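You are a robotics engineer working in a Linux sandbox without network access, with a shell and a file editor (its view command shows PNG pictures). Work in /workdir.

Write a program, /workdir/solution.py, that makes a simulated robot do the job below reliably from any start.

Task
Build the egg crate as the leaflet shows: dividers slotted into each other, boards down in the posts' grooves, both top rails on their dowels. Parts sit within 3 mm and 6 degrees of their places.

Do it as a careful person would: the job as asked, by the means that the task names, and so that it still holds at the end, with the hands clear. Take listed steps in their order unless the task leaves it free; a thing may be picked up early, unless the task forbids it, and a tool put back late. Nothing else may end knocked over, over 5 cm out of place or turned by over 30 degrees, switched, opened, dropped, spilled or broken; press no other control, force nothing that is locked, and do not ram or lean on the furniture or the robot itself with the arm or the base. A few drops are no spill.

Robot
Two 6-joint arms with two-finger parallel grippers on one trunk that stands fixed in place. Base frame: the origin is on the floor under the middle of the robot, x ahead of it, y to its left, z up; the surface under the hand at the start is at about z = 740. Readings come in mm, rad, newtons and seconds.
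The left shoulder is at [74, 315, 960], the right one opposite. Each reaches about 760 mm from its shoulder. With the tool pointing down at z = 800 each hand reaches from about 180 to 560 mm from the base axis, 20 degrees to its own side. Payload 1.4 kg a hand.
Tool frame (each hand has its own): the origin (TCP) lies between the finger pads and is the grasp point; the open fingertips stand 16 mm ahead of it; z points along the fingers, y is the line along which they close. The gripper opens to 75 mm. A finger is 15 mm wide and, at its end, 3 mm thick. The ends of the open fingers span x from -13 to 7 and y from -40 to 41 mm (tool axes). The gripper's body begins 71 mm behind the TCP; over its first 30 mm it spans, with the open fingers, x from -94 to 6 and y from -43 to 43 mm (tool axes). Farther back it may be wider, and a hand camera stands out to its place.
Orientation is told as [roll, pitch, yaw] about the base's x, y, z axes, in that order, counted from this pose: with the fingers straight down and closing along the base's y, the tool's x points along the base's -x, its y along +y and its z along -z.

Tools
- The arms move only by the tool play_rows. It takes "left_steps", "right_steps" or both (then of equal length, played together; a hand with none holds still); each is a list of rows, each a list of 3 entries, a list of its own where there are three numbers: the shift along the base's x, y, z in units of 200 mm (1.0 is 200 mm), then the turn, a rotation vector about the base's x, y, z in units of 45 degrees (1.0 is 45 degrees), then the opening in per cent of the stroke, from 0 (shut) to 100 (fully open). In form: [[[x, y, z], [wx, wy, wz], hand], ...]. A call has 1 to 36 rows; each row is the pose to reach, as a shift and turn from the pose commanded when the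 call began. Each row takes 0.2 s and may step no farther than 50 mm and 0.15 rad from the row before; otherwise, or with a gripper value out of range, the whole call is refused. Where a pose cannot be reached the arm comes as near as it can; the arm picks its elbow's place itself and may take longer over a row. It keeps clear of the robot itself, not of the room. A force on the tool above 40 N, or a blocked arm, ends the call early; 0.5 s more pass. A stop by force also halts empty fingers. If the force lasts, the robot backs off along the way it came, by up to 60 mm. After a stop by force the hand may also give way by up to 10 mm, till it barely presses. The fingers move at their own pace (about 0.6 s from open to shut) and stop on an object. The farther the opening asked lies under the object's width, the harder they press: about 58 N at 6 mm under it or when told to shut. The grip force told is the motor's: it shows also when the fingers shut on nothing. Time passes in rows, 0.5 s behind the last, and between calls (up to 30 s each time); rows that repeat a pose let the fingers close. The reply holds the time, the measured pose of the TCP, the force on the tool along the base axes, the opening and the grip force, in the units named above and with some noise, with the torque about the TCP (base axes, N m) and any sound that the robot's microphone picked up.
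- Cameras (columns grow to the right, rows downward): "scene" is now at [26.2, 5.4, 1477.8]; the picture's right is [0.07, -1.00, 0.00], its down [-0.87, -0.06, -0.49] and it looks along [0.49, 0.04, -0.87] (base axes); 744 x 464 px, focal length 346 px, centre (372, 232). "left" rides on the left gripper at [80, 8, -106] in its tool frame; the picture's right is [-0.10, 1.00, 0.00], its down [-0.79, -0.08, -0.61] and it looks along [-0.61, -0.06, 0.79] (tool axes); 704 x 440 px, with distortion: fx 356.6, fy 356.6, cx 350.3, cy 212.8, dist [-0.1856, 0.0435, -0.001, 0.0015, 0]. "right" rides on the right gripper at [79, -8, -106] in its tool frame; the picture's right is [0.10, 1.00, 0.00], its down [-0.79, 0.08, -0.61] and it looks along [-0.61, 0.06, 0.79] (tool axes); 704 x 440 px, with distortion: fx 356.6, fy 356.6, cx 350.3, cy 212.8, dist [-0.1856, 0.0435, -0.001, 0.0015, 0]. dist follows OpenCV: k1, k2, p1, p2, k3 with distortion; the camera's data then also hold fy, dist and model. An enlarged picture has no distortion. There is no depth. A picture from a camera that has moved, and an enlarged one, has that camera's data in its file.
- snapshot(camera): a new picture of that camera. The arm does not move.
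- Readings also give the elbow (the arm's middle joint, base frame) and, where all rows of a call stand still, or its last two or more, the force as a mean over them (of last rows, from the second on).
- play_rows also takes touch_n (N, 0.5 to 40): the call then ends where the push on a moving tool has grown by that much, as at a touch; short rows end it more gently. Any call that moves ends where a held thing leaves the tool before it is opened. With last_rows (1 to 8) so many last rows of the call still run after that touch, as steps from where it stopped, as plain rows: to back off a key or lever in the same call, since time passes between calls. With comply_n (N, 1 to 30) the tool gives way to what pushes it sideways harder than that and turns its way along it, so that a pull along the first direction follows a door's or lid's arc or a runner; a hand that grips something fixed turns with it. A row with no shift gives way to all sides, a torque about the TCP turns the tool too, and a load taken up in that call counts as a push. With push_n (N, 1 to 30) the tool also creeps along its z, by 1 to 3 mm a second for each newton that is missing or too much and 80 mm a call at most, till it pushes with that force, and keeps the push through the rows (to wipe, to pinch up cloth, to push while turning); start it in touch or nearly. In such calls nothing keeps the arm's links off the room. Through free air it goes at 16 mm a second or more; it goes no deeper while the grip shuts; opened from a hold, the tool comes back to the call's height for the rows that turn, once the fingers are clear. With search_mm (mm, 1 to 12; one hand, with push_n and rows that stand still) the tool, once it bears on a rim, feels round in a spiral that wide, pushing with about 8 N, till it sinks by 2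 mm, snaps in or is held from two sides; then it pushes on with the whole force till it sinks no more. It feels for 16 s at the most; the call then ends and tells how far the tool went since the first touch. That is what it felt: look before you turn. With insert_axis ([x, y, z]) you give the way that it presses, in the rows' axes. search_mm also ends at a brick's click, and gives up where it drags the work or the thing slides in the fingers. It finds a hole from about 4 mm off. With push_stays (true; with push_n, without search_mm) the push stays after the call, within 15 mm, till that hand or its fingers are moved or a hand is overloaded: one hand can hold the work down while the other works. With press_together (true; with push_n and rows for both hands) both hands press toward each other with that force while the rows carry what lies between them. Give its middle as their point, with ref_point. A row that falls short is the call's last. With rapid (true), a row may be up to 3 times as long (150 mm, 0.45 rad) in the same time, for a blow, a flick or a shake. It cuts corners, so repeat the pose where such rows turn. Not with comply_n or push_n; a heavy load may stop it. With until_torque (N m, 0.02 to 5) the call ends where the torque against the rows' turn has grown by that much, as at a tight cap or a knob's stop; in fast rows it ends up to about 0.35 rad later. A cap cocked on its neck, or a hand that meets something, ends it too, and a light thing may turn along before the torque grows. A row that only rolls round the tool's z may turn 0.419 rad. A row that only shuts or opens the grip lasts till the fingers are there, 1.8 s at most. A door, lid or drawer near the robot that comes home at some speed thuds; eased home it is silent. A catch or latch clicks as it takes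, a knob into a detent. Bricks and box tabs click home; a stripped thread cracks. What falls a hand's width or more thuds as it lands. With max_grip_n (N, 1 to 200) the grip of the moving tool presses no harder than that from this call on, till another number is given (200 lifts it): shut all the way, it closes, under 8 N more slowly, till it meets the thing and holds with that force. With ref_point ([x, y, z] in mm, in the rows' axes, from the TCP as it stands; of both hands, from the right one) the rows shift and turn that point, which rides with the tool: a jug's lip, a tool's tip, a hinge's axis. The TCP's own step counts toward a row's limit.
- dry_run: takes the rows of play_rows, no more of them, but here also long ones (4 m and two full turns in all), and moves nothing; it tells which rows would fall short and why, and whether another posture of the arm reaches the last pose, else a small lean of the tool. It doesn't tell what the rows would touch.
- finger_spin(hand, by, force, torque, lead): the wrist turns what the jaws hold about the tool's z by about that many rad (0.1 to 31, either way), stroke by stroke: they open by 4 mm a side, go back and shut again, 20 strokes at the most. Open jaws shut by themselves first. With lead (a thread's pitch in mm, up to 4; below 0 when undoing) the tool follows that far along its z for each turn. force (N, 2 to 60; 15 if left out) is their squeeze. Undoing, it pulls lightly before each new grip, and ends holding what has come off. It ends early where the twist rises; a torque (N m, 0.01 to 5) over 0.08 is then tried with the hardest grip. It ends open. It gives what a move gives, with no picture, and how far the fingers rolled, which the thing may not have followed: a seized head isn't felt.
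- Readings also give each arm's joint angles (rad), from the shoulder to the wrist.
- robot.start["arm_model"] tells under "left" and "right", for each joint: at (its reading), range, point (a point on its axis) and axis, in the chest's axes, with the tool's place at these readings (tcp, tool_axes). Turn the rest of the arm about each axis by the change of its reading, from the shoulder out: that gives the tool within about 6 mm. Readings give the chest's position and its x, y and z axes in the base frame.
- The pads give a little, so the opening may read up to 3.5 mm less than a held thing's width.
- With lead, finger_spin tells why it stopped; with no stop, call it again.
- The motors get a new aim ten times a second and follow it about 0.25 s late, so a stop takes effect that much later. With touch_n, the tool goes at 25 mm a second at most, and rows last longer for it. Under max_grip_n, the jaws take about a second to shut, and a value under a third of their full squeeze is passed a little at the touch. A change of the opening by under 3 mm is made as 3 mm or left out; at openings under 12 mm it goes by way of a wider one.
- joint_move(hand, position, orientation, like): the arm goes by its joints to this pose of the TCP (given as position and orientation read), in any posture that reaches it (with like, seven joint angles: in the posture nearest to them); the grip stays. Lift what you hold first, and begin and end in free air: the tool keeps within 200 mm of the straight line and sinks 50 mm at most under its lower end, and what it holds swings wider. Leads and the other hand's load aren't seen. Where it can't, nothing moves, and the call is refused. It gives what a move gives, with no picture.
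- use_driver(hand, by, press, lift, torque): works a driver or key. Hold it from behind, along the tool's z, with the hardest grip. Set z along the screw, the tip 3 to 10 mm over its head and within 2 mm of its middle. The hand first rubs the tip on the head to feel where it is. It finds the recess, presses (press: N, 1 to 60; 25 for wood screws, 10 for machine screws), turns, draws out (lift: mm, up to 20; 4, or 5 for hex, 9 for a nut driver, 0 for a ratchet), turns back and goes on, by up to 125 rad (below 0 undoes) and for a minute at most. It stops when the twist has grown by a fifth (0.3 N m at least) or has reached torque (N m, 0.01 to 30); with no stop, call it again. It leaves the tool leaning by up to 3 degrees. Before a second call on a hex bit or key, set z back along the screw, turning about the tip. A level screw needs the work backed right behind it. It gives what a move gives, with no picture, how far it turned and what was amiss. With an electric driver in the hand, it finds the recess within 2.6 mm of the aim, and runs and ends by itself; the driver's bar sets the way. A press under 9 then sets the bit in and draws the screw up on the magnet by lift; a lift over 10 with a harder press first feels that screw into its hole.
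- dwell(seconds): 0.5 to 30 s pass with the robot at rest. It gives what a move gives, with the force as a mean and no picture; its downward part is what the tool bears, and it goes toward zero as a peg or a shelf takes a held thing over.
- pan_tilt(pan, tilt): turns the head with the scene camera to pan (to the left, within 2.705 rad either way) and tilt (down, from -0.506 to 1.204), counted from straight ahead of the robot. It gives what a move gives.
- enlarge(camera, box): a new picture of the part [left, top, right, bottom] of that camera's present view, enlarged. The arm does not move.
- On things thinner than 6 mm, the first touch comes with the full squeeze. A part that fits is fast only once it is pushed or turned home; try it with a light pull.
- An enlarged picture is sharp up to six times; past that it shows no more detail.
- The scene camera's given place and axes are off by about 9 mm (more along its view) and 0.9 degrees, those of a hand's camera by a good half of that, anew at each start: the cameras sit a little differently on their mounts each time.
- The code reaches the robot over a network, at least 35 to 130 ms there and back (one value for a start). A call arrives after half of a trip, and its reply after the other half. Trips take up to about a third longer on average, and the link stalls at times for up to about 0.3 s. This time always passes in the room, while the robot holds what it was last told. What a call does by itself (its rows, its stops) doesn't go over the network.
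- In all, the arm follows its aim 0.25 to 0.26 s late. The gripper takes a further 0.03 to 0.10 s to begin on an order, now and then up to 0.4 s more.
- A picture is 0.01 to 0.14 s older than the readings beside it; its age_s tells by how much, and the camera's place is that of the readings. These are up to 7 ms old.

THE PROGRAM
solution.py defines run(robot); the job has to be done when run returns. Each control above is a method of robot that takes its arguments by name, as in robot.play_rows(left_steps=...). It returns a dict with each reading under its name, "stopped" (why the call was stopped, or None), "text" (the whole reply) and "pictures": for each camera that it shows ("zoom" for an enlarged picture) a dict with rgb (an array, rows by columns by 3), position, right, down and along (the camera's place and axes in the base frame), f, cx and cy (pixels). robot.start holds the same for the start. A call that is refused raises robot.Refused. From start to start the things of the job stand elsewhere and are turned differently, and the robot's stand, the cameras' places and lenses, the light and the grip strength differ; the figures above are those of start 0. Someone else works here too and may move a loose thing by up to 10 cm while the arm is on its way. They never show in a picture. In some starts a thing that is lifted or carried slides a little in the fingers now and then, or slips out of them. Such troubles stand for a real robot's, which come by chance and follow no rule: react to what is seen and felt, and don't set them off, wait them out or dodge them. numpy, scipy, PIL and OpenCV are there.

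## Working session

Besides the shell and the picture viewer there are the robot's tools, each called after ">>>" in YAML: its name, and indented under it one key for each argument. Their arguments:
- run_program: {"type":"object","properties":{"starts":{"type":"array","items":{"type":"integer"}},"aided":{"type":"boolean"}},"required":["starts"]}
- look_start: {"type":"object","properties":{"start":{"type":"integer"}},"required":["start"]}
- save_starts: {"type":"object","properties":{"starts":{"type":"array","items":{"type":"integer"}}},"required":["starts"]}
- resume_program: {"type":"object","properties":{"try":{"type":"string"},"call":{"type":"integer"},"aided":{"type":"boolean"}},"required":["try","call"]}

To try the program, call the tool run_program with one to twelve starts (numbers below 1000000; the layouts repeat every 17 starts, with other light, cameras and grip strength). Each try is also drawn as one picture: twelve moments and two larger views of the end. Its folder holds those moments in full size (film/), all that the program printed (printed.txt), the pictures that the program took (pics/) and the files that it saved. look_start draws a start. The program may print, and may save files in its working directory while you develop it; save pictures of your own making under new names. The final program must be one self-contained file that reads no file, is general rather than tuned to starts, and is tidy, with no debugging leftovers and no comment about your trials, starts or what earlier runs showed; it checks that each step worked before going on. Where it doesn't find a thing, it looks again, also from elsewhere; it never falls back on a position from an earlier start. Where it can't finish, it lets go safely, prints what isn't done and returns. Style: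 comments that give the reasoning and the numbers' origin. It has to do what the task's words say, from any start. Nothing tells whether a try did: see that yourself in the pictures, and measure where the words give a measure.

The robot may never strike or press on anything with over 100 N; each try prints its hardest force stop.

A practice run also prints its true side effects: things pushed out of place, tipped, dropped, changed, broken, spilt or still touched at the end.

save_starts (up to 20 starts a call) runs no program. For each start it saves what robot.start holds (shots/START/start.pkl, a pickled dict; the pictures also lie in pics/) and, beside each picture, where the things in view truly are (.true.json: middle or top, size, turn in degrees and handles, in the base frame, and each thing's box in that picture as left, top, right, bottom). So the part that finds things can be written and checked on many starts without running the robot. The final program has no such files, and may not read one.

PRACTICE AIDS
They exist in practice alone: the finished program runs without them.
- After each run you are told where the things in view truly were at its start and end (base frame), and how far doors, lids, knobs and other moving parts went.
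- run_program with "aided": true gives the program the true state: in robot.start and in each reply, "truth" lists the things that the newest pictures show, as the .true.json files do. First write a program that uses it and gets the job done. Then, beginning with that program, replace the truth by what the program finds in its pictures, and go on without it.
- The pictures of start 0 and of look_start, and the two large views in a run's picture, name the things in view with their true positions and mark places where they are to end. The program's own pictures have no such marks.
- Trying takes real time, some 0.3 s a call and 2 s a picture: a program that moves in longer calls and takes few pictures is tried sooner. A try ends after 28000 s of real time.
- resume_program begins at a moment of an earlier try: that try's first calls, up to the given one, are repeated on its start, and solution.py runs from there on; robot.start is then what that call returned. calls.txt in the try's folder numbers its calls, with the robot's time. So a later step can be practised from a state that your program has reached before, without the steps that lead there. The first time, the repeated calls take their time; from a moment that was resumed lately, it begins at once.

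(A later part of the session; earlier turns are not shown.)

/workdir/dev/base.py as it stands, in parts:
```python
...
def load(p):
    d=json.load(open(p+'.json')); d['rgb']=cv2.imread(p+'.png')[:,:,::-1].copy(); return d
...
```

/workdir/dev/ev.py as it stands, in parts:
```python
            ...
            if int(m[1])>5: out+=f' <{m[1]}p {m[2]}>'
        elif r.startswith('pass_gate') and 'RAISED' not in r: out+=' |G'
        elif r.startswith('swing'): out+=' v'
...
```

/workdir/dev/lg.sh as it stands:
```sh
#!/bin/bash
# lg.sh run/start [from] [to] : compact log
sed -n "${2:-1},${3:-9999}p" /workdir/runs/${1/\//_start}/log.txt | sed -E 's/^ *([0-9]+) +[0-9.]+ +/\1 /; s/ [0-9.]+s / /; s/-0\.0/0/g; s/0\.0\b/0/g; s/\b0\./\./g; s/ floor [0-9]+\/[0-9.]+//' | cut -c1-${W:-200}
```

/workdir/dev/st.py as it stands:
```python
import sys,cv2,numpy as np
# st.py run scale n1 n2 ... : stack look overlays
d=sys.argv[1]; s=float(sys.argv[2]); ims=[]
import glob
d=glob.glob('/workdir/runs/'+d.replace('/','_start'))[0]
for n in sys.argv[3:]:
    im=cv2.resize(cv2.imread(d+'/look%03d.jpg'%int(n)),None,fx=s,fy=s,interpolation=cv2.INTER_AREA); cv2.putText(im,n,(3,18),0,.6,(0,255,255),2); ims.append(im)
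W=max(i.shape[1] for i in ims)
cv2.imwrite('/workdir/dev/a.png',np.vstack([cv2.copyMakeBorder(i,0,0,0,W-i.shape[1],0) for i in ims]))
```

>>> run_program:
  starts: [0,6,7,11]

```text
start 0: the program ran to its end; ended at 1283 s after 1177 calls; force stops 0; side effects: crate end0 is still touched; picture: runs/018_start0/film.png
truly, at the start (base frame, mm): egg crate floor middle [575.0, 7.0, 754.0], turned -137.0 degrees; corner post middle [679.0, 398.0, 790.0], turned 162.0 degrees; corner post middle [660.0, 343.0, 790.0], turned 72.0 degrees; corner post middle [642.0, 288.0, 790.0], turned 162.0 degrees; corner post middle [624.0, 233.0, 790.0], turned 72.0 degrees; long divider middle [355.0, 359.0, 773.0], turned -113.0 degrees; long side board middle [425.0, 330.0, 782.0], turned -113.0 degrees; end board middle [550.0, -244.0, 782.0], turned -81.0 degrees; top rail middle [376.0, -256.0, 747.0], turned -87.0 degrees; long divider middle [390.0, 345.0, 773.0], turned -113.0 degrees; long side board middle [460.0, 315.0, 782.0], turned -113.0 degrees; end board middle [587.0, -238.0, 782.0], turned -81.0 degrees; top rail middle [347.0, 20.0, 747.0], turned -68.0 degrees; cross divider middle [437.0, -262.0, 773.0], turned -81.0 degrees; cross divider middle [475.0, -256.0, 773.0], turned -81.0 degrees; cross divider middle [512.0, -250.0, 773.0], turned -81.0 degrees
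truly, at the end (base frame, mm): egg crate floor middle [454.0, -11.0, 754.0], turned 115.0 degrees; corner post middle [569.0, -73.0, 792.0], turned 115.0 degrees; corner post middle [420.0, -144.0, 795.0], turned 24.0 degrees; corner post middle [482.0, 118.0, 792.0], turned -155.0 degrees; corner post middle [333.0, 49.0, 796.0], turned -65.0 degrees; long divider middle [471.0, 12.0, 783.0], turned 114.0 degrees; long side board middle [525.0, 23.0, 792.0], turned 115.0 degrees; end board middle [476.0, -94.0, 837.0], turned -136.0 degrees; top rail middle [376.0, -256.0, 747.0], turned -87.0 degrees; long divider middle [423.0, -10.0, 783.0], turned 114.0 degrees; long side board middle [376.0, -46.0, 793.0], turned 114.0 degrees; end board middle [586.0, -238.0, 782.0], turned -81.0 degrees; top rail middle [464.0, 512.0, 747.0], turned -15.0 degrees; cross divider middle [448.0, 1.0, 783.0], turned -156.0 degrees; cross divider middle [469.0, -47.0, 783.0], turned 24.0 degrees; cross divider middle [426.0, 48.0, 783.0], turned 24.0 degrees
Stopped: the floor is not where it was

start 6: the program ran to its end; ended at 1533 s after 1365 calls; force stops 0; side effects: none; picture: runs/018_start6/film.png
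truly, at the start (base frame, mm): egg crate floor middle [525.0, 60.0, 754.0], turned -86.0 degrees; corner post middle [554.0, 358.0, 790.0], turned 74.0 degrees; corner post middle [538.0, 302.0, 790.0], turned 164.0 degrees; corner post middle [521.0, 246.0, 790.0], turned 74.0 degrees; long divider middle [309.0, 401.0, 773.0], turned -108.0 degrees; long side board middle [381.0, 378.0, 782.0], turned -108.0 degrees; end board middle [639.0, -190.0, 782.0], turned -73.0 degrees; top rail middle [323.0, 104.0, 747.0], turned 80.0 degrees; long divider middle [345.0, 389.0, 773.0], turned -108.0 degrees; long side board middle [417.0, 366.0, 782.0], turned -108.0 degrees; end board middle [675.0, -179.0, 782.0], turned -73.0 degrees; top rail middle [404.0, -181.0, 747.0], turned -111.0 degrees; cross divider middle [530.0, -224.0, 773.0], turned -73.0 degrees; cross divider middle [566.0, -213.0, 773.0], turned -73.0 degrees; cross divider middle [602.0, -201.0, 773.0], turned -73.0 degrees; short slotted stand middle [363.0, 383.0, 751.0], turned -108.0 degrees
truly, at the end (base frame, mm): egg crate floor middle [403.0, -1.0, 754.0], turned -76.0 degrees; corner post middle [506.0, -83.0, 792.0], turned 102.0 degrees; corner post middle [352.0, -122.0, 792.0], turned 14.0 degrees; corner post middle [454.0, 121.0, 792.0], turned -165.0 degrees; corner post middle [300.0, 81.0, 792.0], turned -76.0 degrees; long divider middle [378.0, -7.0, 783.0], turned 104.0 degrees; long side board middle [326.0, -20.0, 792.0], turned 104.0 degrees; end board middle [376.0, 101.0, 792.0], turned -166.0 degrees; top rail middle [378.0, 101.0, 835.0], turned -166.0 degrees; long divider middle [428.0, 6.0, 783.0], turned 104.0 degrees; long side board middle [480.0, 20.0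, 792.0], turned 104.0 degrees; end board middle [429.0, -102.0, 792.0], turned -165.0 degrees; top rail middle [429.0, -102.0, 835.0], turned -166.0 degrees; cross divider middle [403.0, -1.0, 783.0], turned 15.0 degrees; cross divider middle [390.0, 50.0, 783.0], turned 14.0 degrees; cross divider middle [416.0, -51.0, 783.0], turned 14.0 degrees

start 7: the program ran to its end; ended at 1357 s after 1286 calls; force stops 0; side effects: crate end1 is still touched; picture: runs/018_start7/film.png
truly, at the start (base frame, mm): egg crate floor middle [373.0, 35.0, 754.0], turned -178.0 degrees; corner post middle [528.0, 408.0, 790.0], turned 154.0 degrees; corner post middle [503.0, 356.0, 790.0], turned 64.0 degrees; corner post middle [477.0, 304.0, 790.0], turned 154.0 degrees; corner post middle [452.0, 251.0, 790.0], turned 64.0 degrees; long divider middle [238.0, 274.0, 773.0], turned -61.0 degrees; long side board middle [305.0, 310.0, 782.0], turned -61.0 degrees; end board middle [490.0, -203.0, 782.0], turned -74.0 degrees; top rail middle [200.0, -284.0, 747.0], turned 76.0 degrees; long divider middle [272.0, 292.0, 773.0], turned -61.0 degrees; long side board middle [338.0, 328.0, 782.0], turned -61.0 degrees; end board middle [526.0, -192.0, 782.0], turned -74.0 degrees; top rail middle [291.0, -192.0, 747.0], turned -95.0 degrees; cross divider middle [380.0, -235.0, 773.0], turned -74.0 degrees; cross divider middle [417.0, -224.0, 773.0], turned -74.0 degrees; cross divider middle [453.0, -213.0, 773.0], turned -74.0 degrees
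truly, at the end (base frame, mm): egg crate floor middle [373.0, 35.0, 754.0], turned -178.0 degrees; corner post middle [476.0, 121.0, 794.0], turned -179.0 degrees; corner post middle [480.0, -41.0, 793.0], turned 92.0 degrees; corner post middle [270.0, -47.0, 792.0], turned 1.0 degrees; corner post middle [192.0, 101.0, 752.0], turned -75.0 degrees; long divider middle [378.0, 13.0, 787.0], turned 1.0 degrees; long side board middle [375.0, -44.0, 792.0], turned 2.0 degrees; end board middle [489.0, -203.0, 782.0], turned -74.0 degrees; top rail middle [200.0, -284.0, 747.0], turned 76.0 degrees; long divider middle [374.0, 68.0, 790.0], turned 2.0 degrees; long side board middle [371.0, 125.0, 792.0], turned -2.0 degrees; end board middle [271.0, 58.0, 839.0], turned -88.0 degrees; top rail middle [291.0, -192.0, 747.0], turned -95.0 degrees; cross divider middle [375.0, 43.0, 800.0], turned 93.0 degrees; cross divider middle [323.0, 42.0, 798.0], turned 94.0 degrees; cross divider middle [427.0, 44.0, 801.0], turned 93.0 degrees
Stopped: the end board does not go in

start 11: the program ran to its end; ended at 654 s after 566 calls; force stops 0; side effects: none; picture: runs/018_start11/film.png
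truly, at the start (base frame, mm): egg crate floor middle [487.0, -45.0, 754.0], turned 37.0 degrees; corner post middle [522.0, 352.0, 790.0], turned 173.0 degrees; corner post middle [514.0, 294.0, 790.0], turned 83.0 degrees; corner post middle [507.0, 237.0, 790.0], turned 173.0 degrees; corner post middle [500.0, 179.0, 790.0], turned 83.0 degrees; long divider middle [309.0, 291.0, 773.0], turned -75.0 degrees; long side board middle [383.0, 311.0, 782.0], turned -75.0 degrees; end board middle [627.0, -305.0, 782.0], turned -71.0 degrees; top rail middle [353.0, -343.0, 747.0], turned 166.0 degrees; long divider middle [346.0, 301.0, 773.0], turned -75.0 degrees; long side board middle [420.0, 321.0, 782.0], turned -75.0 degrees; end board middle [663.0, -293.0, 782.0], turned -71.0 degrees; top rail middle [280.0, -71.0, 747.0], turned -81.0 degrees; cross divider middle [519.0, -342.0, 773.0], turned -71.0 degrees; cross divider middle [555.0, -330.0, 773.0], turned -71.0 degrees; cross divider middle [591.0, -318.0, 773.0], turned -71.0 degrees
truly, at the end (base frame, mm): egg crate floor middle [367.0, -9.0, 754.0], turned 89.0 degrees; corner post middle [522.0, 352.0, 790.0], turned 173.0 degrees; corner post middle [514.0, 294.0, 790.0], turned 83.0 degrees; corner post middle [507.0, 237.0, 790.0], turned 173.0 degrees; corner post middle [500.0, 179.0, 790.0], turned 83.0 degrees; long divider middle [393.0, -9.0, 783.0], turned -92.0 degrees; long side board middle [383.0, 311.0, 782.0], turned -75.0 degrees; end board middle [627.0, -306.0, 782.0], turned -71.0 degrees; top rail middle [353.0, -343.0, 747.0], turned 166.0 degrees; long divider middle [341.0, -8.0, 783.0], turned 88.0 degrees; long side board middle [420.0, 320.0, 782.0], turned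 -75.0 degrees; end board middle [663.0, -293.0, 782.0], turned -71.0 degrees; top rail middle [423.0, -542.0, 747.0], turned 134.0 degrees; cross divider middle [367.0, -8.0, 783.0], turned -2.0 degrees; cross divider middle [365.0, -61.0, 783.0], turned -2.0 degrees; cross divider middle [591.0, -318.0, 773.0], turned -71.0 degrees
Stopped: the fingers did not get round the cross divider
```

```bash
cd /workdir && sed -i "s/elif r.startswith('pass_gate') and 'RAISED' not in r: out+=' |G'/elif r.startswith('insert') and 'RAISED' not in r: out+=' |I'/" dev/ev.py && python3 dev/ev.py 018/0 | cut -c1-900; python3 dev/ev.py 018/11 | cut -c1-700 | tail -9
```

```text
== 018/0

  !25 slide floor 
25 pick top rail: 22.9 cost 0.0
  !45 put_down left top rail  |L 13.8 cost 0.1
  !70 drag right floor [576.1 5.8 -136.3] 12 {long stand [-2.3 .1 0 0 0 .3]} {short stand [.5 -1.5 0 0 0 .9]} {top rail [-3.9 4.8 0 0 0 .5]}
  !103 dragged [482.7 20.8 135.2] goal [480.0 20.0 135.0] |L
112 pick long divider: 3.1 cost 0.3 |I #33[3.5 1.4 22.9 -.1 -1.6 0] <12p 0.98> #34[.2 -1.5 12.6 -.7 .3 .4] #35[-.7 -.4 13.0 -.5 .4 -.1] v v v #36[1.9 .2 6.6 -.3 -.3 -.2] <8p 0.92> #37[-2.1 -.3 3.4 -.4 .6 0] v #38[-.5 .2 .7 -.3 .2 0] |L #39[-.4 .1 .1 -.2 -.1 -.1] #40[-.5 .1 .1 0 0 0]
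186 pick long divider: 3.1 cost 0.3 |I {long divider [.5 -.1 -1.9 -.1 -.9 .1]} #45[1.9 .9 23.6 -.4 -1.6 .1] #46[-.8 -2.5 12.2 -1.0 .3 .4] #47[-2.6 -.1 13.9 -.4 .7 -.1] v v #48[.3 .3 7.2 -.4 -.1 -.1] <9p 0.69> #49[-1.0 -.4 2.7 -.5 .1 -.1] v v #50[1.4 .1 .7 -.4 -.2 -.1] |L #51[1.4 0 .2 -.1 0 -.1] #52[1.5 -.1 .2 -.3 -.1 0]
265 pick cross divider: 3.1 cost 0.3 |I #58[-.8 .4 73.2 -.2 .5 -1.9] #59[-1.6 .1 53.3 -.3 .6 -2.2] v #60[.9 -.3 44.7 -.4 -.4 -2.3] #61[-1.6 -.1 32.1 .6 8.8 -2.0] v {long divider [.1 -.1 .1 -5.1 0 0]} #62[1.9 -.6 21.6 .4 7.6 -2.0] <7p 0.79> {long divider [-.8 .4 .2 4.9 0 -.1]} #63[-2.0 -.4 23.7 .4 8.3 -2.2] #64[-1.1 -.5 23.4 .3 8.1 -2.2] v v {long divider [.2 -.1 0 -5.0 -.1 .1]} #65[1.0 -.8 17.3 .2 7.5 -2.2] <9p 0.82> {long divider [-1.1 .3 .1 4.8 0 0]} #66[-.8 0 2.5 -.2 .1 -.2] v #67[.1 -.1 .2 -.2 -.1 -.2] |L #68[0 -.1 .1 -.2 0 -.3] #69[.1 -.1 .1 -.1 0 -.3]
361 pick cross divider: 3.1 cost 0.3 |I #74[-.8 -3.6 64.9 -.4 .4 -.9] #75[.3 -.8 53.2 .2 0 -.2] #76[2.3 -.6 54.9 .3 -.4 -.7] v #77[-1.1 .1 43.3 .6 .9 -.7] #78[1.8 -.9 28.0 .1 -.4 -.5] v v #79[-1.1 -.2 19.4 .3 .5 -.5] <8p 0.89> #80[.7 -.5 2.7 .1 -.1 0] v #81[-.2 -.4 .3 .2 .1 0] |L #82[-.2 -.3 .1 -.1 0 0] #83[-.1 -.4 .1 -.2 0 0]
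443 pick cross divider: <6p 3.80> 3.1 cost 0.3 |I #88[-1.8 -2.4 60.8 -.4 .7 -.6] #89[2.3 -1.6 52.9 -.3 -.3 .2] #90[1.6 -.5 52.7 .1 -.2 -.8] v v v #91[-1.5 -.5 42.5 .1 1.0 -.8] #92[1.1 -.8 26.9 0 -.3 -.5] v v #93[0 -.6 20.0 0 .2 -.5] <6p 0.80> #94[.7 .6 2.7 .3 -.2 .3] #95[.7 -.2 2.7 .1 -.2 .2] v #96[-.2 -.2 .3 .1 .1 .2] |L #97[-.2 -.2 .1 .1 0 .2] #98[-.2 -.2 .1 0 0 .2]
537 pick post: 23.1 cost 0.8 |I #104[-2.7 2.7 31.9 .6 .2 -.3] #105[.5 -1.7 17.2 -.5 -.7 -.8] #106[0 -1.5 17.0 -.4 -.4 -.3] v #107[-.2 .4 10.0 .2 -.4 -.3] #108[-.4 .4 .2 -.1 -.2 -.1] |L #109[0 .8 .1 -.1 -.2 1.7] #110[.1 .8 .1 .2 -.2 1.5]
595 pick post: 23.1 cost 0.5 |I {post [.2 -.7 -1.2 -1.3 -.2 -.1]} #115[-6.3 -.4 25.4 -1.2 .6 .2] <12p 1.04> #116[2.0 1.7 16.7 .3 -.9 -1.2] #117[1.3 0 17.2 0 -.7 -.5] v #118[-.5 -.2 10.8 -.2 0 -.2] #119[-.5 .3 .2 -.1 0 .1] |L #120[-.4 .3 .1 -.1 0 .5] #121[-.4 .3 .2 0 0 .4]
664 pick post: {hand [-.6 -6.5 2.6 .3 .1 .1]} <6p 1.09> 23.1 cost 1.0 |I #126[6.8 3.5 26.7 .5 -4.2 -.2] #127[-.6 -3.2 16.2 -.4 0 -.1] #128[-.9 -.6 16.4 .5 .1 .2] v v v #129[.6 .2 11.3 .7 -.1 .2] #130[.5 -.1 1.8 .2 .1 .2] #131[.5 .3 .1 .2 0 -.1] |L #132[.3 .4 0 0 .1 -.2] #133[.4 .3 .1 0 .1 .4]
731 pick post: 23.1 cost 0.5 |I #138[.8 -2.9 28.5 -.6 -.6 -.4] <6p 0.81> #139[-1.0 .9 16.8 .8 .1 .8] v #140[-.7 -.5 11.8 .3 0 .7] #141[-.5 -.1 -.1 .1 -.1 .2] |L #142[-.3 .1 -.1 .2 -.1 -.2] #143[-.3 0 -.1 .1 -.1 0]
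786 pick side board: 4.9 cost 0.4 |I #148[10.0 -.8 81.4 .2 -1.5 .2] <12p 2.00> #149[4.6 -1.0 79.3 -.5 -2.9 -.1] <12p 1.23> {side board [1.7 0 -1.8 0 -1.4 0]} #150[2.5 -1.7 76.8 -.7 -4.4 -.3] <12p 2.53> #151[-7.6 -1.5 78.2 -.3 1.5 -.8] <10p 0.97> #152[-2.7 1.0 77.4 -.5 3.3 -.4] #153[-1.8 -.4 78.0 -.7 3.1 .1] v #154[.9 .9 66.7 -.2 2.0 .1] <8p 0.90> #155[-.2 .2 68.5 -.7 2.8 -.1] #156[-.1 0 68.4 -.9 2.8 -.3] v #157[2.6 1.3 57.1 -.4 1.6 -.3] #158[1.1 -.4 0 .1 0 .2] |L #159[-.1 -.5 0 -.1 0 .2] #160[.3 -.3 0 0 0 .3]
919 pick side board: 5.2 cost 0.3 |I {side board [.7 -.1 -1.0 0 -.7 .1]} #165[8.9 1.7 81.0 -.2 -1.5 -.1] <12p 4.66> {side board [.9 -.2 -1.2 -.2 -1.0 0]} #166[7.0 -3.2 78.0 -1.0 -3.5 -.1] <12p 2.51> #167[-3.4 -1.5 77.3 -1.0 2.1 -1.1] <12p 1.54> #168[-3.3 .1 80.3 -.6 3.2 -.1] <7p 0.81> #169[-2.7 .3 78.1 -.6 2.9 -.2] v #170[1.0 .6 64.7 -.6 1.3 -.2] #171[1.1 -.2 .8 -.2 -.3 -.1] |L #172[.1 -.5 .2 -1.0 0 -.1] #173[.1 -.4 .3 -1.0 0 -.1]
1026 pick end board: 4.9 cost 0.3 |I #179[-1.3 -2.8 91.8 0 3.8 .8] <11p 0.75> #180[-2.1 1.1 79.0 .7 3.8 .3] #181[-2.8 -.6 79.1 .4 3.9 .5] <12p 4.38> #182[-8.5 .9 83.5 .3 4.7 .3] <12p 2.48> #183[2.3 -.1 76.4 .3 2.1 .5] <12p 5.60> #184[-13.6 -2.6 76.7 -.6 6.4 .8] v v v #185[-6.1 -.6 74.1 0 7.5 .3] <12p 8.27> {end board [-14.8 -.1 .3 -.1 14.1 0]} {post [0 .5 .1 -.1 -.6 -.4]} #186[-9.0 -3.1 61.3 -.6 21.9 -.1] <12p 21.45> {long divider [-3.5 .1 0 -.9 0 .2]} {side board [-.7 0 -.2 -.5 -.1 .2]} {post [-.3 .6 0 -1.5 -1.5 2.9]} {cross divider [2.7 3.2 .1 -1.4 .4 -14.1]} {cross divider [-6.8 -15.0 .1 -3.9 .8 -20.1]} {cross divider [1.6 -8.9 -.1 -2.5 .6 -19.7]} {post [-.5 -2.2 .3 -.1 2.3 -3.8]} {post [5.6 2.6 -.7 -9.6 .9 -9.8]} {post [-2.2 -4.2 .7 9.3 -1.4 -.8]} #187[80.5 -25.4 42.2 1.5 8.4 -.3] (#187 low 0.28)
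  !1177 look RAISED Changed the floor is not where it was
  !1177 insert RAISED Changed the floor is not where it was
  !1177 END real 1776 s
  !100 dragged [357.8 -5.7 89.0] goal [360.0 0.0 90.0] |L
109 pick long divider: 3.0 cost 0.3 |I #33[-3.0 -.2 26.2 -.2 .4 .1] #34[.3 1.4 13.2 .1 -.3 .1] v v #35[-1.7 -.6 7.0 -.4 .3 .1] #36[1.7 .6 3.2 -.4 -.2 0] <12p 2.45> #37[.9 .7 3.4 -.5 -.1 0] <12p 1.40> #38[1.1 .3 3.7 -.6 -.1 -.3] <12p 2.25> #39[1.2 .6 3.5 -.6 -.3 -.1] v v v #40[.4 -.3 .5 -.9 -.1 0] |L {long divider [.6 -.7 .4 -10.2 -.1 0]} #41[.5 -.7 .5 -10.1 0 0] #42[.4 -.2 .2 -7.1 0 0]
209 pick long divider: 3.0 cost 0.3 |I #47[-2.9 3.7 22.1 .5 3.5 .1] <6p 0.75> #48[-1.9 -1.4 13.5 0 .7 .1] v #49[.6 .3 7.2 .5 -.1 0] <12p 2.52> #50[.4 0 2.4 1.0 -.5 .1] <12p 1.95> #51[-2.4 -.3 3.9 1.3 .7 0] <12p 0.97> #52[-2.8 0 4.0 .8 .2 -.2] <12p 2.26> #53[-1.3 0 2.2 .6 .2 0] v v v #54[-1.0 .2 1.2 .8 .2 -.1] |L #55[-1.3 .2 .1 -.2 0 -.1] #56[-1.2 .1 .1 -.1 0 -.1]
337 pick cross divider: 3.0 cost 0.0 |I #62[1.5 -4.9 64.1 -.6 .4 .4] #63[3.4 .2 53.9 .7 -.2 .7] v #64[.4 -2.0 43.3 -.2 .7 .7] <8p 0.79> #65[5.4 -.5 30.9 0 7.8 .2] v v v #66[3.1 -.9 24.9 -.1 8.5 .2] <10p 0.78> #67[1.8 -.4 23.5 0 8.8 -.1] #68[1.3 .9 23.7 .2 9.0 -.7] #69[1.3 1.2 23.7 .3 8.9 -1.1] v v {long divider [-.9 .2 .3 4.8 0 0]} #70[.2 -2.2 11.8 -.3 8.9 -1.3] <9p 0.86> {long divider [-1.2 0 .2 4.7 0 .1]} {long divider [.6 .1 .3 -4.9 0 0]} #71[1.1 1.3 2.7 .5 .1 .1] v {cross divider [-.2 0 0 0 0 0]} #72[-.2 .6 .4 .3 .1 .1] |L #73[.1 .5 .1 0 0 0] #74[.2 .5 .1 0 0 0]
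447 pick cross divider: 3.0 cost 0.1 |I #79[1.7 -2.9 64.6 -.7 .2 -.6] #80[1.3 1.7 53.3 .5 .1 -.4] v #81[-2.1 -1.6 41.6 -.6 1.2 -.4] #82[1.8 2.5 28.4 .8 -.2 .1] #83[1.2 2.7 27.1 .9 -.2 .1] #84[1.7 3.5 27.1 1.1 -.1 -.4] v #85[-.6 1.8 21.3 .6 .6 -.5] <8p 0.87> #86[.6 1.2 3.0 .6 .2 0] <12p 1.65> #87[.8 1.7 3.5 .5 -.2 -.1] v #88[-.6 .5 .3 .1 0 -.1] |L #89[-.5 .5 .1 -.2 0 -.1] #90[-.1 .6 .1 -.2 0 -.1]
547 pick cross divider: (#91 low 0.53) (#92 low 0.54) <6p 5.76>
  !566 grip RAISED Halt the fingers did not get round the cross divider
566 pick RAISED Halt the fingers did not get round the cross divider:
  !566 END real 832 s
```

View /workdir/runs/018_start6/film.png

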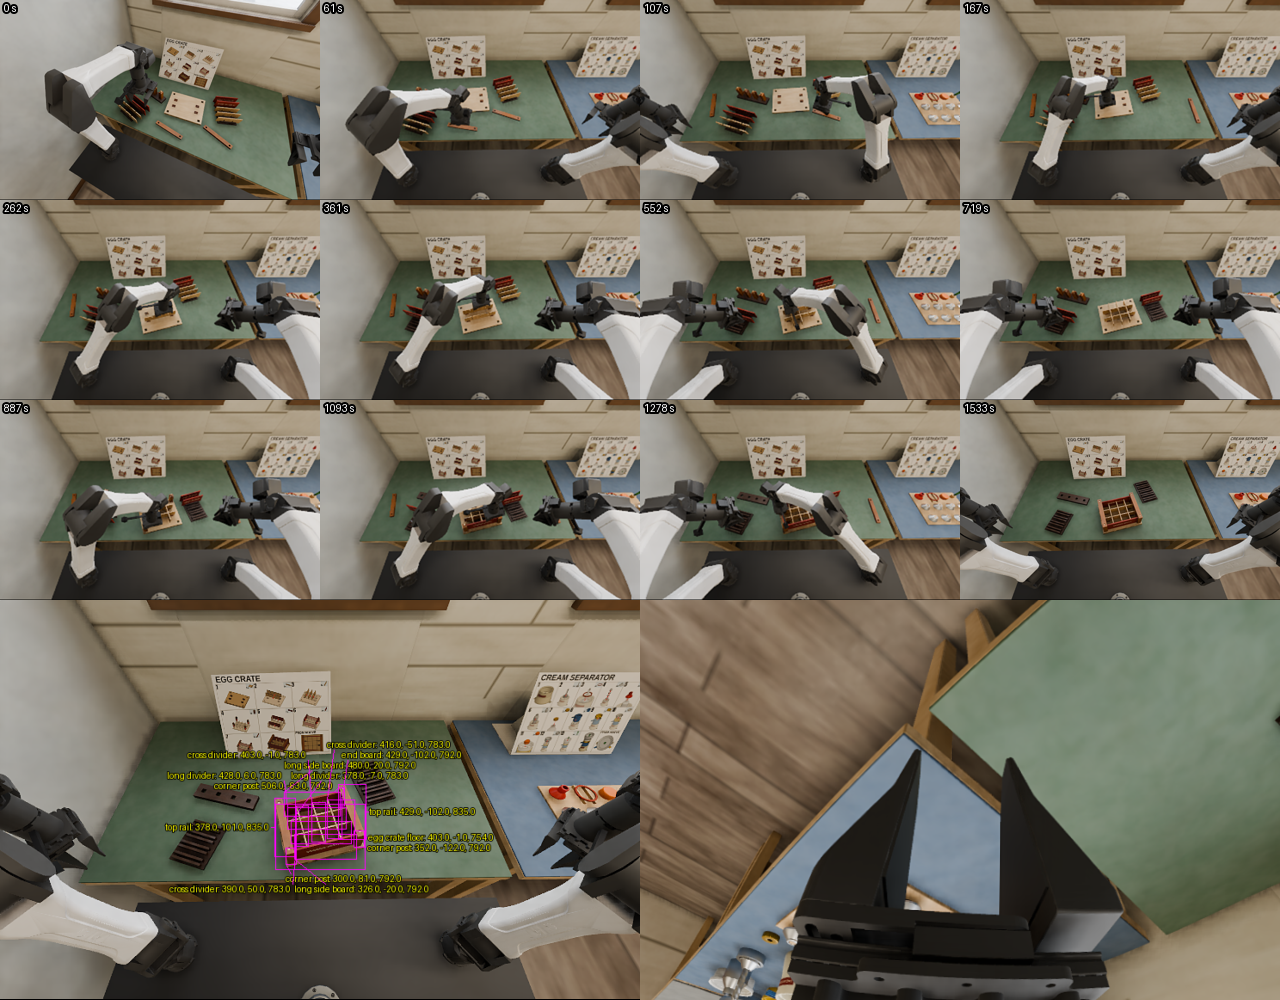

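```bash
cd /workdir && sed -n 1100,1103p runs/018_start0/calls.txt | cut -c1-400; grep -n "gripped" runs/018_start0/log.txt | tail -4; grep -n "TEXT" runs/018_start*/log.txt | head -5 | cut -c1-400; grep -n "errors" runs/018_start0/log.txt; dev/lg.sh 018/0 | tail -32 | cut -c1-190 | grep -v "seek moved"; python3 dev/ev.py 018/7 | cut -c1-600 | tail -8
```

```text
1100 1189.8 s play_rows
1101 1191.0 s play_rows
1102 1192.1 s play_rows
1103 1193.3 s play_rows
338: 747  810.1   gripped 23.1 cost 0.5 q [0.1 57.8 -32.7 35.0 -8.3 14.3]
362: 804  867.1   gripped 4.9 cost 0.4 q [0.2 24.1 23.8 33.5 15.4 -68.2]
404: 935 1006.4   gripped 5.2 cost 0.3 q [1.1 33.1 9.8 41.5 8.5 -68.1]
437:1048 1130.7   gripped 4.9 cost 0.3 q [3.1 63.3 -44.5 75.7 23.7 -96.9]
14:  25   48.5  left errors [0.8 0.2 0.3 1.2 -1.1 2.0 0.0 0.0 0.0 0.4 -0.0 -0.0] [5.0 -6.3 3.2 0.3 -0.1 0.1] [-0.6 0.2 -0.1 -0.0 -0.5 0.2]
15:  25   48.5  right errors [0.4 0.3 -0.9 -1.2 -1.5 -0.2 0.0 -0.0 -0.0 0.5 -0.0 0.0] [-5.1 -0.6 -0.1 -0.2 0.0 0.0] [1.0 -1.4 -0.4 0.2 -0.2 0.1]
1091 settle [-1.1 1.0 -.2 .1 .5 -.3] 12 pulses -> 4.38 [-4.3 -1.0 -2.7 .3 1.3 0]
1094 look#182 1018/.88 1506/.86 1142/.85 hand[-.9 .4 1.4 -.1 -.2 -.1] end b 248/.79[-3.4 0 1.5 -.1 1.5 0][-.1 0 0] AT[-8.5 .9 83.5 .3 4.7 .3]
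1094 lowered [1.3 .6] -> [-6.1 .9 .5 .2 .3 .1]
1107 settle [-5.0 -.3 2.0 .2 -.8 -.2] 12 pulses -> 2.48 [-1.9 .5 -1.7 .1 .8 -.3]
1110 look#183 1034/.89 1503/.86 1139/.84 hand[2.4 -.1 1.2 -.1 .5 .1] end b 249/.88[2.8 0 -2.0 0 -.9 0][0 0 0] AT[2.3 -.1 76.4 .3 2.1 .5]
1122 settle [2.6 .4 .7 0 2.2 -.3] 12 pulses -> 5.60 [-3.9 -.7 4.3 -.7 1.2 0]
1125 look#184 1037/.84 1457/.83 1144/.81 hand[-3.3 2.5 1.2 -.2 -.6 -.3] end b 248/.81[-3.3 0 .1 0 2.7 0][0 0 0] AT[-13.6 -2.6 76.7 -.6 6.4 .8]
1126 swing [5.0] [.2 -4.3 7.1 -4.7 -.1 .4]
1127 swing [5.9] [-.3 -1.2 2.3 -1.7 1.8 -.8]
1128 swing [6.0] [.8 20.6 -46.4 21.1 -1.0 .9]
1137 lowered [13.8 5.8] -> [-1.4 -.6 4.1 0 .3 .1]
1140 look#185 1044/.88 1449/.86 1144/.84 hand[.4 0 1.2 0 .1 0] end b 238/.80[-3.5 0 .5 0 3.4 0][0 0 0] AT[-6.1 -.6 74.1 0 7.5 .3]
1141 lowered [8.0 .2] -> [1.6 -1.3 -9.3 -.8 -.2 -.1]
1154 settle [14.2 .6 10.1 -.6 3.1 .6] 12 pulses -> 8.27 [6.9 .8 7.5 -.8 1.3 .5]
1157 look#186 1168/.84 1369/.84 1145/.84 hand[-1.1 -.4 -.2 .2 -.1 -.2] end b 227/.76[-20.7 0 3.0 0 18.7 0][.1 -.1 0] AT[-9.0 -3.1 61.3 -.6 21.9 -.1]
1161 lowered [41.4 -1.6] -> [-31.0 11.2 .4 1.9 5.7 -.7]
1174 settle [-24.1 -8.7 -4.9 1.8 -5.7 .4] 12 pulses -> 21.45 [-13.7 -3.4 -3.7 1.4 -4.1 0]
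1177 look#187 1249/.49 1282/.39 1081/.37 end b 251/.69[0 0 0 0 0 0][0 0 0] AT[80.5 -25.4 42.2 1.5 8.4 -.3]
1177 look RAISED Changed the floor is not where it was
1177 insert RAISED Changed the floor is not where it was
1177 END real 1776 s
568 pick post: 23.4 cost 0.0 |I #104[-.9 1.7 26.3 -.5 .6 .8] #105[1.9 1.8 17.3 .3 -.9 -.4] v #106[-.4 -.3 10.4 -.5 -.2 -.5] #107[-.4 -.2 .1 -.4 -.2 -.2] |L #108[-.2 -.3 0 -.1 -.1 -.5] #109[-.3 -.2 0 0 -.1 -.2]
621 pick post: 23.1 cost 0.0 |I #114[1.2 1.2 29.2 -.2 0 .5] <6p 0.87> #115[1.0 -1.8 16.7 -.8 .3 -.3] <9p 0.94> #116[.6 -.2 16.8 -.4 .5 -.6] #117[.9 -1.7 17.1 -.7 .4 0] v #118[-.3 .2 9.1 0 .9 0] #119[.1 .1 -.2 -.4 .3 .3] |L #120[0 .1 -.1 -.1 .1 .2] #121[.1 .1 0 -.1 .1 .4]
690 pick post: 23.4 cost 0.3 |I {hand [-7.2 -.2 3.6 -.2 .1 .3]} {post [0 .2 .1 0 0 0]} #126[1.2 -8.4 30.8 .3 0 -.2] <12p 2.34> #127[.8 5.8 14.1 .4 .9 .4] <6p 0.93> #128[-.1 -.9 16.1 -.8 .5 -.4] #129[-.2 .1 15.8 -.6 .8 .3] v #130[.3 .1 7.0 -.4 .4 .4] #131[.2 -.9 .2 -.6 .1 .3] |L #132[-.2 -.3 0 -.1 0 .1] #133[-.4 -.1 0 .1 .2 -1.2]
765 pick side board: 5.2 cost 0.6 |I #138[-5.7 1.7 91.6 .3 3.1 .2] #139[-1.3 -.9 77.7 -.1 2.5 -.1] v v v #140[-2.8 -1.6 70.2 -.3 2.9 -.1] <9p 0.99> #141[1.6 -.4 67.8 .3 2.2 -.6] <11p 0.71> #142[2.1 -1.1 68.2 -.1 2.3 -.3] v #143[.3 1.0 59.0 .8 3.1 -.2] #144[1.3 1.0 0 .2 -.2 -.1] |L #145[.2 1.9 0 .7 -.1 0] {short stand [-1.0 .2 0 0 0 1.6]} #146[.2 1.8 0 .8 -.1 0]
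854 pick side board: {hand [3.3 0 -1.5 -.2 -.2 -.1]} <6p 0.26> 5.2 cost 0.3 |I #151[-3.5 1.8 87.6 0 2.9 -.2] #152[-.5 -.4 78.9 -.6 2.3 .3] v #153[-2.7 1.0 71.6 0 3.1 .4] #154[2.3 1.0 68.3 -.1 2.1 .2] #155[2.6 -.2 68.1 -.3 2.1 0] v v #156[-.1 1.4 61.8 .2 3.1 0] #157[-.8 .8 .2 0 .1 0] |L #158[-.1 .7 .1 -.1 0 -.1] #159[0 .8 .2 -.1 0 0]
932 pick end board: 5.2 cost 0.0 |I #165[1.0 -1.0 87.6 -.2 4.0 .1] #166[-3.8 1.7 79.9 0 3.8 0] #167[-3.7 .6 78.4 -.3 3.7 0] v v v #168[-10.8 1.5 74.9 .2 7.0 .1] <10p 0.90> {short stand [-.1 -.1 0 0 0 0]} {end board [-.8 0 2.3 -.1 2.4 -.1]} #169[-6.7 1.3 70.6 .1 10.3 -.3] <12p 3.96> #170[-7.9 2.3 72.1 1.7 8.9 .1] <12p 3.08> #171[-8.7 1.9 72.5 1.5 8.7 -.4] <12p 3.95> #172[-10.5 2.1 73.2 2.3 8.2 .1] <12p 5.80> #173[-7.1 1.9 75.5 1.8 6.8 -.1] v v v {end board [-2.7 -.2 1.1 -.1 4.0 0]} {post [-.6 .1 -.2 .1 .5 -.6]} {post [-.1 0 -.2 .8 -4.1 .1]} #174[-14.4 1.0 67.7 .4 14.1 -.2] <12p 7.00> #175[-8.3 
  !1286 insert RAISED Halt the end board does not go in
  !1286 END real 2105 s
```

```bash
cd /workdir && grep -n "look#165" runs/018_start7/log.txt | cut -d: -f1 | xargs -I{} sh -c 'dev/lg.sh 018/7 $(({}-4)) $(({}+18))' | cut -c1-190; python3 dev/st.py 018/7 0.75 167 168
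```

```text
947 settle [.3 -.9 -2.6 .2 -.2 .2] 4 pulses -> .43 [-.1 -.3 -.4 0 -.4 -.1]
948 gripped 5.2 cost 0 q [18.6 56.4 -29.9 65.3 -.2 -91.0]
952 look#164 976/.67 1358/.75 hand[.2 -.9 -.3 .2 -.1 .1] end b 110/.96[.1 -.2 1.7 -.2 -.6 0] long  1379/.59[.1 -.1 -.1]
952 insert end board [-105.0 0]
958 look#165 922/.83 297/.82 1019/.83 hand[1.6 1.4 .8 -.1 .4 0] end b 139/.74[.6 0 -.6 -.1 .5 0][0 .4 0] AT[1.0 -1.0 87.6 -.2 4.0 .1]
959 lowered [4.4 5.7] -> [-1.1 .8 -.5 -.1 .1 .1]
965 settle [-1.3 -1.4 -2.0 .1 -.3 0] 5 pulses -> .74 [-1.0 -.9 -.6 -.4 .2 0]
968 look#166 944/.83 284/.79 1055/.83 hand[0 -.4 -.2 .1 0 .1] end b 148/.77[.3 0 .5 0 -.5 0][0 0 0] AT[-3.8 1.7 79.9 0 3.8 0]
969 settle [-1.1 -1.3 -1.3 -.3 .7 .1] 1 pulses -> .92 [-1.2 -.6 .2 -.7 .7 .1]
972 look#167 952/.84 284/.78 1046/.83 hand[.1 .1 .1 0 0 0] end b 148/.76[.2 0 .1 0 0 0][0 .1 0] AT[-3.7 .6 78.4 -.3 3.7 0]
973 swing [9.6] [1.0 1.5 -2.0 -.3 -1.0 .4]
974 swing [9.3] [1.0 .4 -.6 .2 0 -.1]
975 swing [9.3] [-.4 1.1 -1.7 -.4 .7 -.3]
981 lowered [7.4 7.7] -> [-8.4 1.3 4.0 .2 1.8 .1]
984 look#168 971/.80 267/.71 1075/.79 hand[.2 -.1 .2 0 0 0] end b 152/.80[-.7 0 -.1 0 1.3 0][0 .2 0] AT[-10.8 1.5 74.9 .2 7.0 .1]
985 lowered [5.5 -.8] -> [-4.8 -.3 2.5 -.1 1.2 .3]
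996 settle [-3.7 -.1 -6.5 0 -1.2 -.3] 10 pulses -> .90 [-1.0 -.4 -1.1 -.1 0 0]
999 seek moved short stand [-.1 -.1 0 0 0 0]
999 seek moved end board [-.8 0 2.3 -.1 2.4 -.1]
999 look#169 975/.84 250/.80 1083/.82 hand[-.1 .2 -.1 0 0 0] end b 151/.80[-5.9 -.1 .2 -.1 5.8 -.1][0 -.3 0] AT[-6.7 1.3 70.6 .1 10.3 -.3]
1011 settle [1.6 -.6 -1.3 -.2 -5.8 .3] 12 pulses -> 3.96 [-1.7 0 -3.4 1.3 -1.6 .2]
1014 look#170 952/.86 204/.79 1095/.84 hand[-.2 .1 -.1 0 0 0] end b 149/.81[-2.4 .1 -.3 0 2.8 0][0 .1 -.1] AT[-7.9 2.3 72.1 1.7 8.9 .1]
1026 settle [.3 .2 -3.2 1.4 -4.4 -.1] 12 pulses -> 3.08 [-1.3 1.5 -3.5 1.0 -.6 .1]
```

View /workdir/dev/a.png

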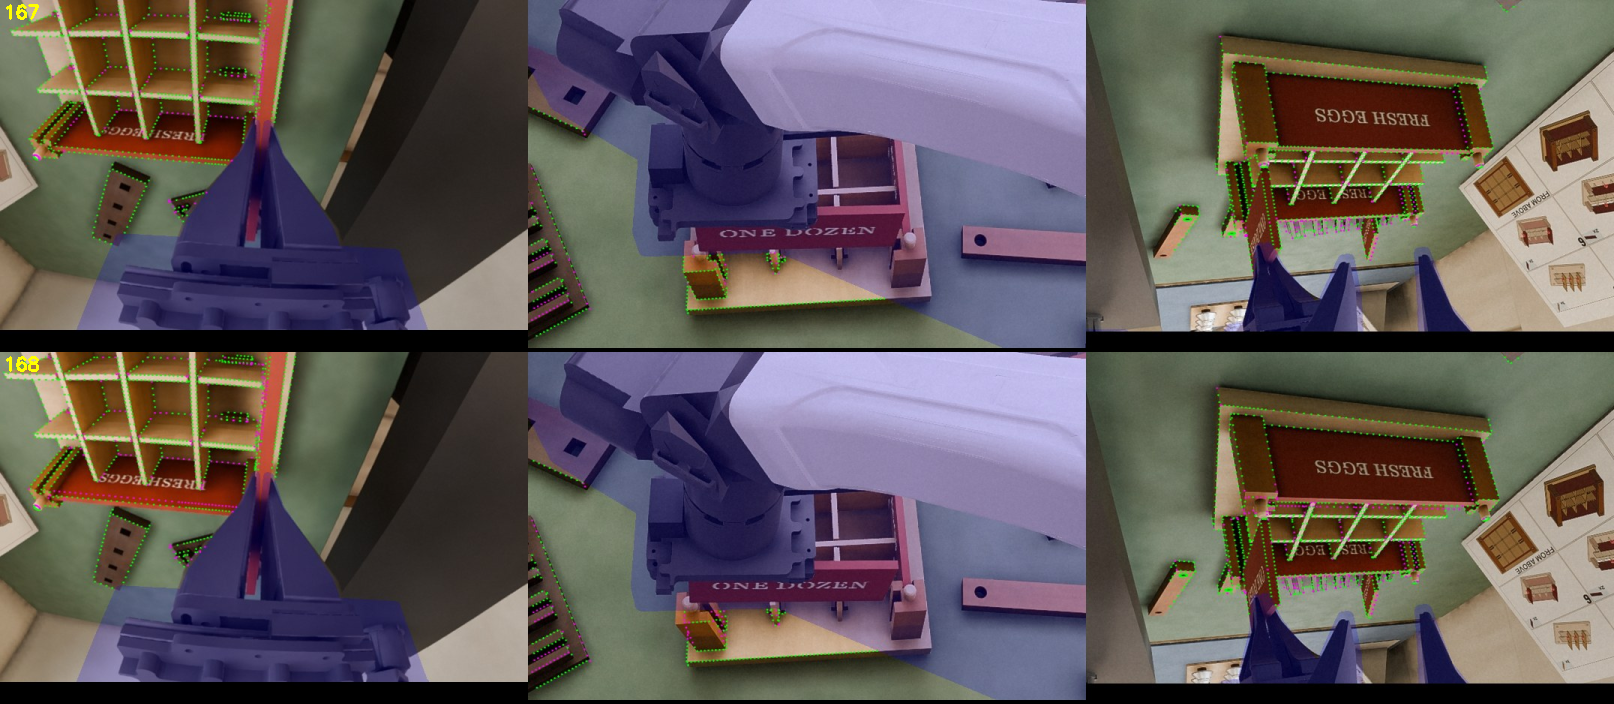

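```bash
cd /workdir && dev/lg.sh 018/11 | tail -12 | cut -c1-170; python3 dev/ev.py 018/6 | cut -c1-520 | sed -n '3,10p;20,32p'; python3 - <<'EOF'
import pickle,numpy as np
s=pickle.load(open('/workdir/shots/0/start.pkl','rb'))
m=s['arm_model']['right']; print(np.round(np.array(m['range'])*57.3), m['at'], s['right_joint angles'], s['right_position'], s['right_orientation'])
EOF
```

```text
547 watch left
547 pick cross divider
547 grip right cross divider 
553 look#91 1022/.77 475/.53 hand[-1.5 -1.4 0 .2 .1 .1] cross 216/.93[-.4 -.2 .1 0 0 -.1]
554 settle [.4 -.3 -.6 .1 -.1 .1] 0 pulses -> .26 [.4 -.3 -.6 .1 -.1 .1]
556 look#92 987/.74 524/.54 hand[.9 .7 -1.2 -.1 0 -.1] cross 229/.90[-.2 -.2 .1 -.2 .1 0]
558 settle [.3 -2.2 .5 .4 0 -.2] 1 pulses -> .64 [.4 1.0 .3 -.3 .2 -.1]
560 look#93 1043/.70 494/.55 hand[.7 .2 0 0 .1 0] cross 249/.91[.1 -.1 .1 0 0 0]
566 settle [1.0 1.0 .4 -.3 .3 -.1] 6 pulses -> 5.76 [-4.0 4.5 -4.4 -.9 -.5 .4]
566 grip RAISED Halt the fingers did not get round the cross divider
566 pick RAISED Halt the fingers did not get round the cross divider
566 END real 832 s
  !25 slide floor 
25 pick top rail: 22.9 cost 0.1
  !43 put_down left top rail  |L
56 pick top rail: 22.9 cost 0.0
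  !74 put_down right top rail  {top rail [-.1 -.1 .1 -.6 0 0]} |L 13.7 cost 0.0
  !103 drag left floor [521.8 65.7 -85.1] 12
  !121 dragged [395.6 2.2 -74.9] goal [400.0 0.0 -75.0] |L {hand [.1 -2.9 -.3 .4 -.1 .2]} {hand [-1.6 2.6 -2.3 .4 .3 -.2]}
129 pick long divider: 3.1 cost 0.3 |I {top rail [9.0 19.8 0 0 0 -1.7]} #34[1.8 2.1 24.4 .2 -.4 .3] #35[-1.6 -1.5 12.7 -.6 .2 0] <9p 0.77> #36[-1.1 -1.6 14.2 -.7 .1 .1] <7p 0.92> #37[-2.5 -.9 12.8 -.6 .6 -.1] v #38[-.5 .2 5.4 -.3 .1 -.1] #39[-1.7 -.3 2.9 -.4 .2 -.1] v v v #40[-1.0 .2 .9 -.2 0 -.1] |L #41[-.3 -.1 .1 -.5 0 .1] #42[-.2 -.2 .1 .3 -.1 .1]
729 pick post: 23.2 cost 0.0 |I #139[-.9 .7 25.7 -.2 .5 .6] #140[1.8 1.7 17.2 .4 -.5 1.2] <8p 0.99> #141[2.4 1.5 18.9 .3 -1.0 .2] v #142[-.3 -.3 10.2 -.3 -.1 .2] #143[-.3 -.2 -.1 -.2 .3 .1] |L #144[-.2 -.1 -.1 .2 .1 0] #145[-.1 0 0 .2 0 .1]
790 pick post: <6p 0.96> 23.2 cost 0.1 |I #150[-1.4 .9 21.1 1.2 .6 -.3] <12p 5.70> #151[4.2 -5.1 21.9 .2 -.6 -.8] #152[-.3 -.7 16.1 -.1 0 0] v #153[-.5 .1 5.3 -.1 .1 0] #154[-.4 0 0 .2 .2 -.1] |L #155[-.3 -.2 0 0 .1 -.1] #156[-.1 -.1 0 0 0 .1]
867 pick side board: (#159 low 0.53) 5.0 cost 0.3 |I #161[-.9 1.6 85.0 .3 1.8 .2] <12p 3.62> #162[1.4 -.5 75.7 -.7 3.0 .2] #163[-2.4 -.3 79.4 -.6 3.5 0] v #164[.4 1.1 69.1 0 2.3 0] <12p 1.42> #165[-.7 -2.0 69.1 -.9 2.9 -.1] <7p 0.84> #166[-.3 -.5 68.0 -.7 3.0 -.5] v v #167[-.4 1.0 60.1 -.1 2.8 -.5] #168[-.7 -.3 2.8 -.2 -1.1 0] #169[.7 -.3 1.1 -.4 -.5 .2] |L #170[-.3 -.9 .2 -.7 0 0] #171[-.2 -1.0 .1 -.7 0 0]
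976 pick side board: {hand [2.9 .1 -.2 .1 -.2 -.1]} 5.0 cost 0.4 |I #176[1.4 0 82.5 .6 1.1 .5] #177[-3.1 -1.3 79.4 -.8 3.1 .2] #178[-3.3 -1.2 79.3 -.8 3.2 .2] v v #179[-2.0 .1 72.1 -.2 2.6 .2] <12p 3.75> #180[-.5 -3.6 71.0 -.5 2.8 .1] <7p 0.75> #181[-.4 -2.2 68.3 -.5 2.9 -.9] v v v #182[0 .8 58.5 .3 2.6 -1.0] #183[.8 -.8 .5 0 -.3 0] |L #184[.1 -.7 .1 0 0 0] #185[.1 -1.2 .1 -.4 0 0]
1073 pick end board: 5.0 cost 0.1 |I #191[3.2 5.8 81.5 1.2 2.5 -.3] <12p 1.50> #192[-2.2 -.1 78.7 -.5 4.8 0] v #193[-.7 1.1 71.7 .1 4.2 0] #194[.1 -.7 68.3 -.1 3.8 -.1] v #195[2.7 1.5 56.2 .8 2.7 -.1] #196[.7 -.5 .4 .1 0 0] |L #197[.5 -1.0 .1 -.2 .1 0] #198[.4 -.3 0 .3 .1 0]
1147 pick end board: 5.0 cost 0.0 |I #203[-.4 3.0 91.7 .4 3.9 -.1] #204[-3.3 .4 79.5 -.1 4.2 0] #205[-2.9 0 78.0 -.1 4.0 .2] v #206[-.8 .5 71.4 .1 3.2 .2] <8p 0.91> #207[-1.0 -.2 68.6 -.1 3.7 0] v v #208[1.6 .4 55.9 .1 3.3 0] #209[.8 -.7 .8 .2 -.8 0] |L #210[-.3 -.6 0 .2 0 .1] #211[0 -.6 0 .3 0 .1]
1226 pick top rail: 22.9 cost 0.1 |I #217[-1.1 1.7 33.8 .1 0 -.5] #218[-.5 .5 15.5 .1 0 .1] v #219[2.1 -2.5 3.3 -1.3 -1.1 .1] #220[-.8 0 -.1 -.3 0 .1] |L #221[-.5 .2 -.1 -.2 0 0] #222[-.6 .3 -.2 -.7 0 0]
1276 pick top rail: 22.9 cost 0.0 |I #228[-2.4 1.7 30.8 -.2 0 .3] #229[.9 .6 16.7 -.8 -.7 -.2] v v #230[-1.7 1.8 7.3 -.4 .1 0] #231[-.4 .7 .3 -.3 0 -.1] |L #232[-.2 .7 .1 -.5 0 -.1] #233[-.2 .8 .1 -.2 0 0]
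  !1327 slide long stand  22.9 cost 0.5
  !1343 drag right long stand [459.9 -234.1 -72.1] 12
  !1358 dragged [602.5 -193.9 -72.5] goal [601.6 -194.0 -72.4] |L
  !1365 END real 2055 s
[[-148.  173.]
 [ -88.  118.]
 [   0.    0.]
 [   2.  175.]
 [ -88.   88.]
 [   2.  178.]
 [-118.  118.]] [-0.39427, 0.11921, 0.0, 1.79821, 1.25123, 1.57324, -0.38118] [-0.394, 0.119, 0.0, 1.798, 1.251, 1.573, -0.38] [288.9, -413.6, 956.1] [0.007, 0.026, -0.014]
```

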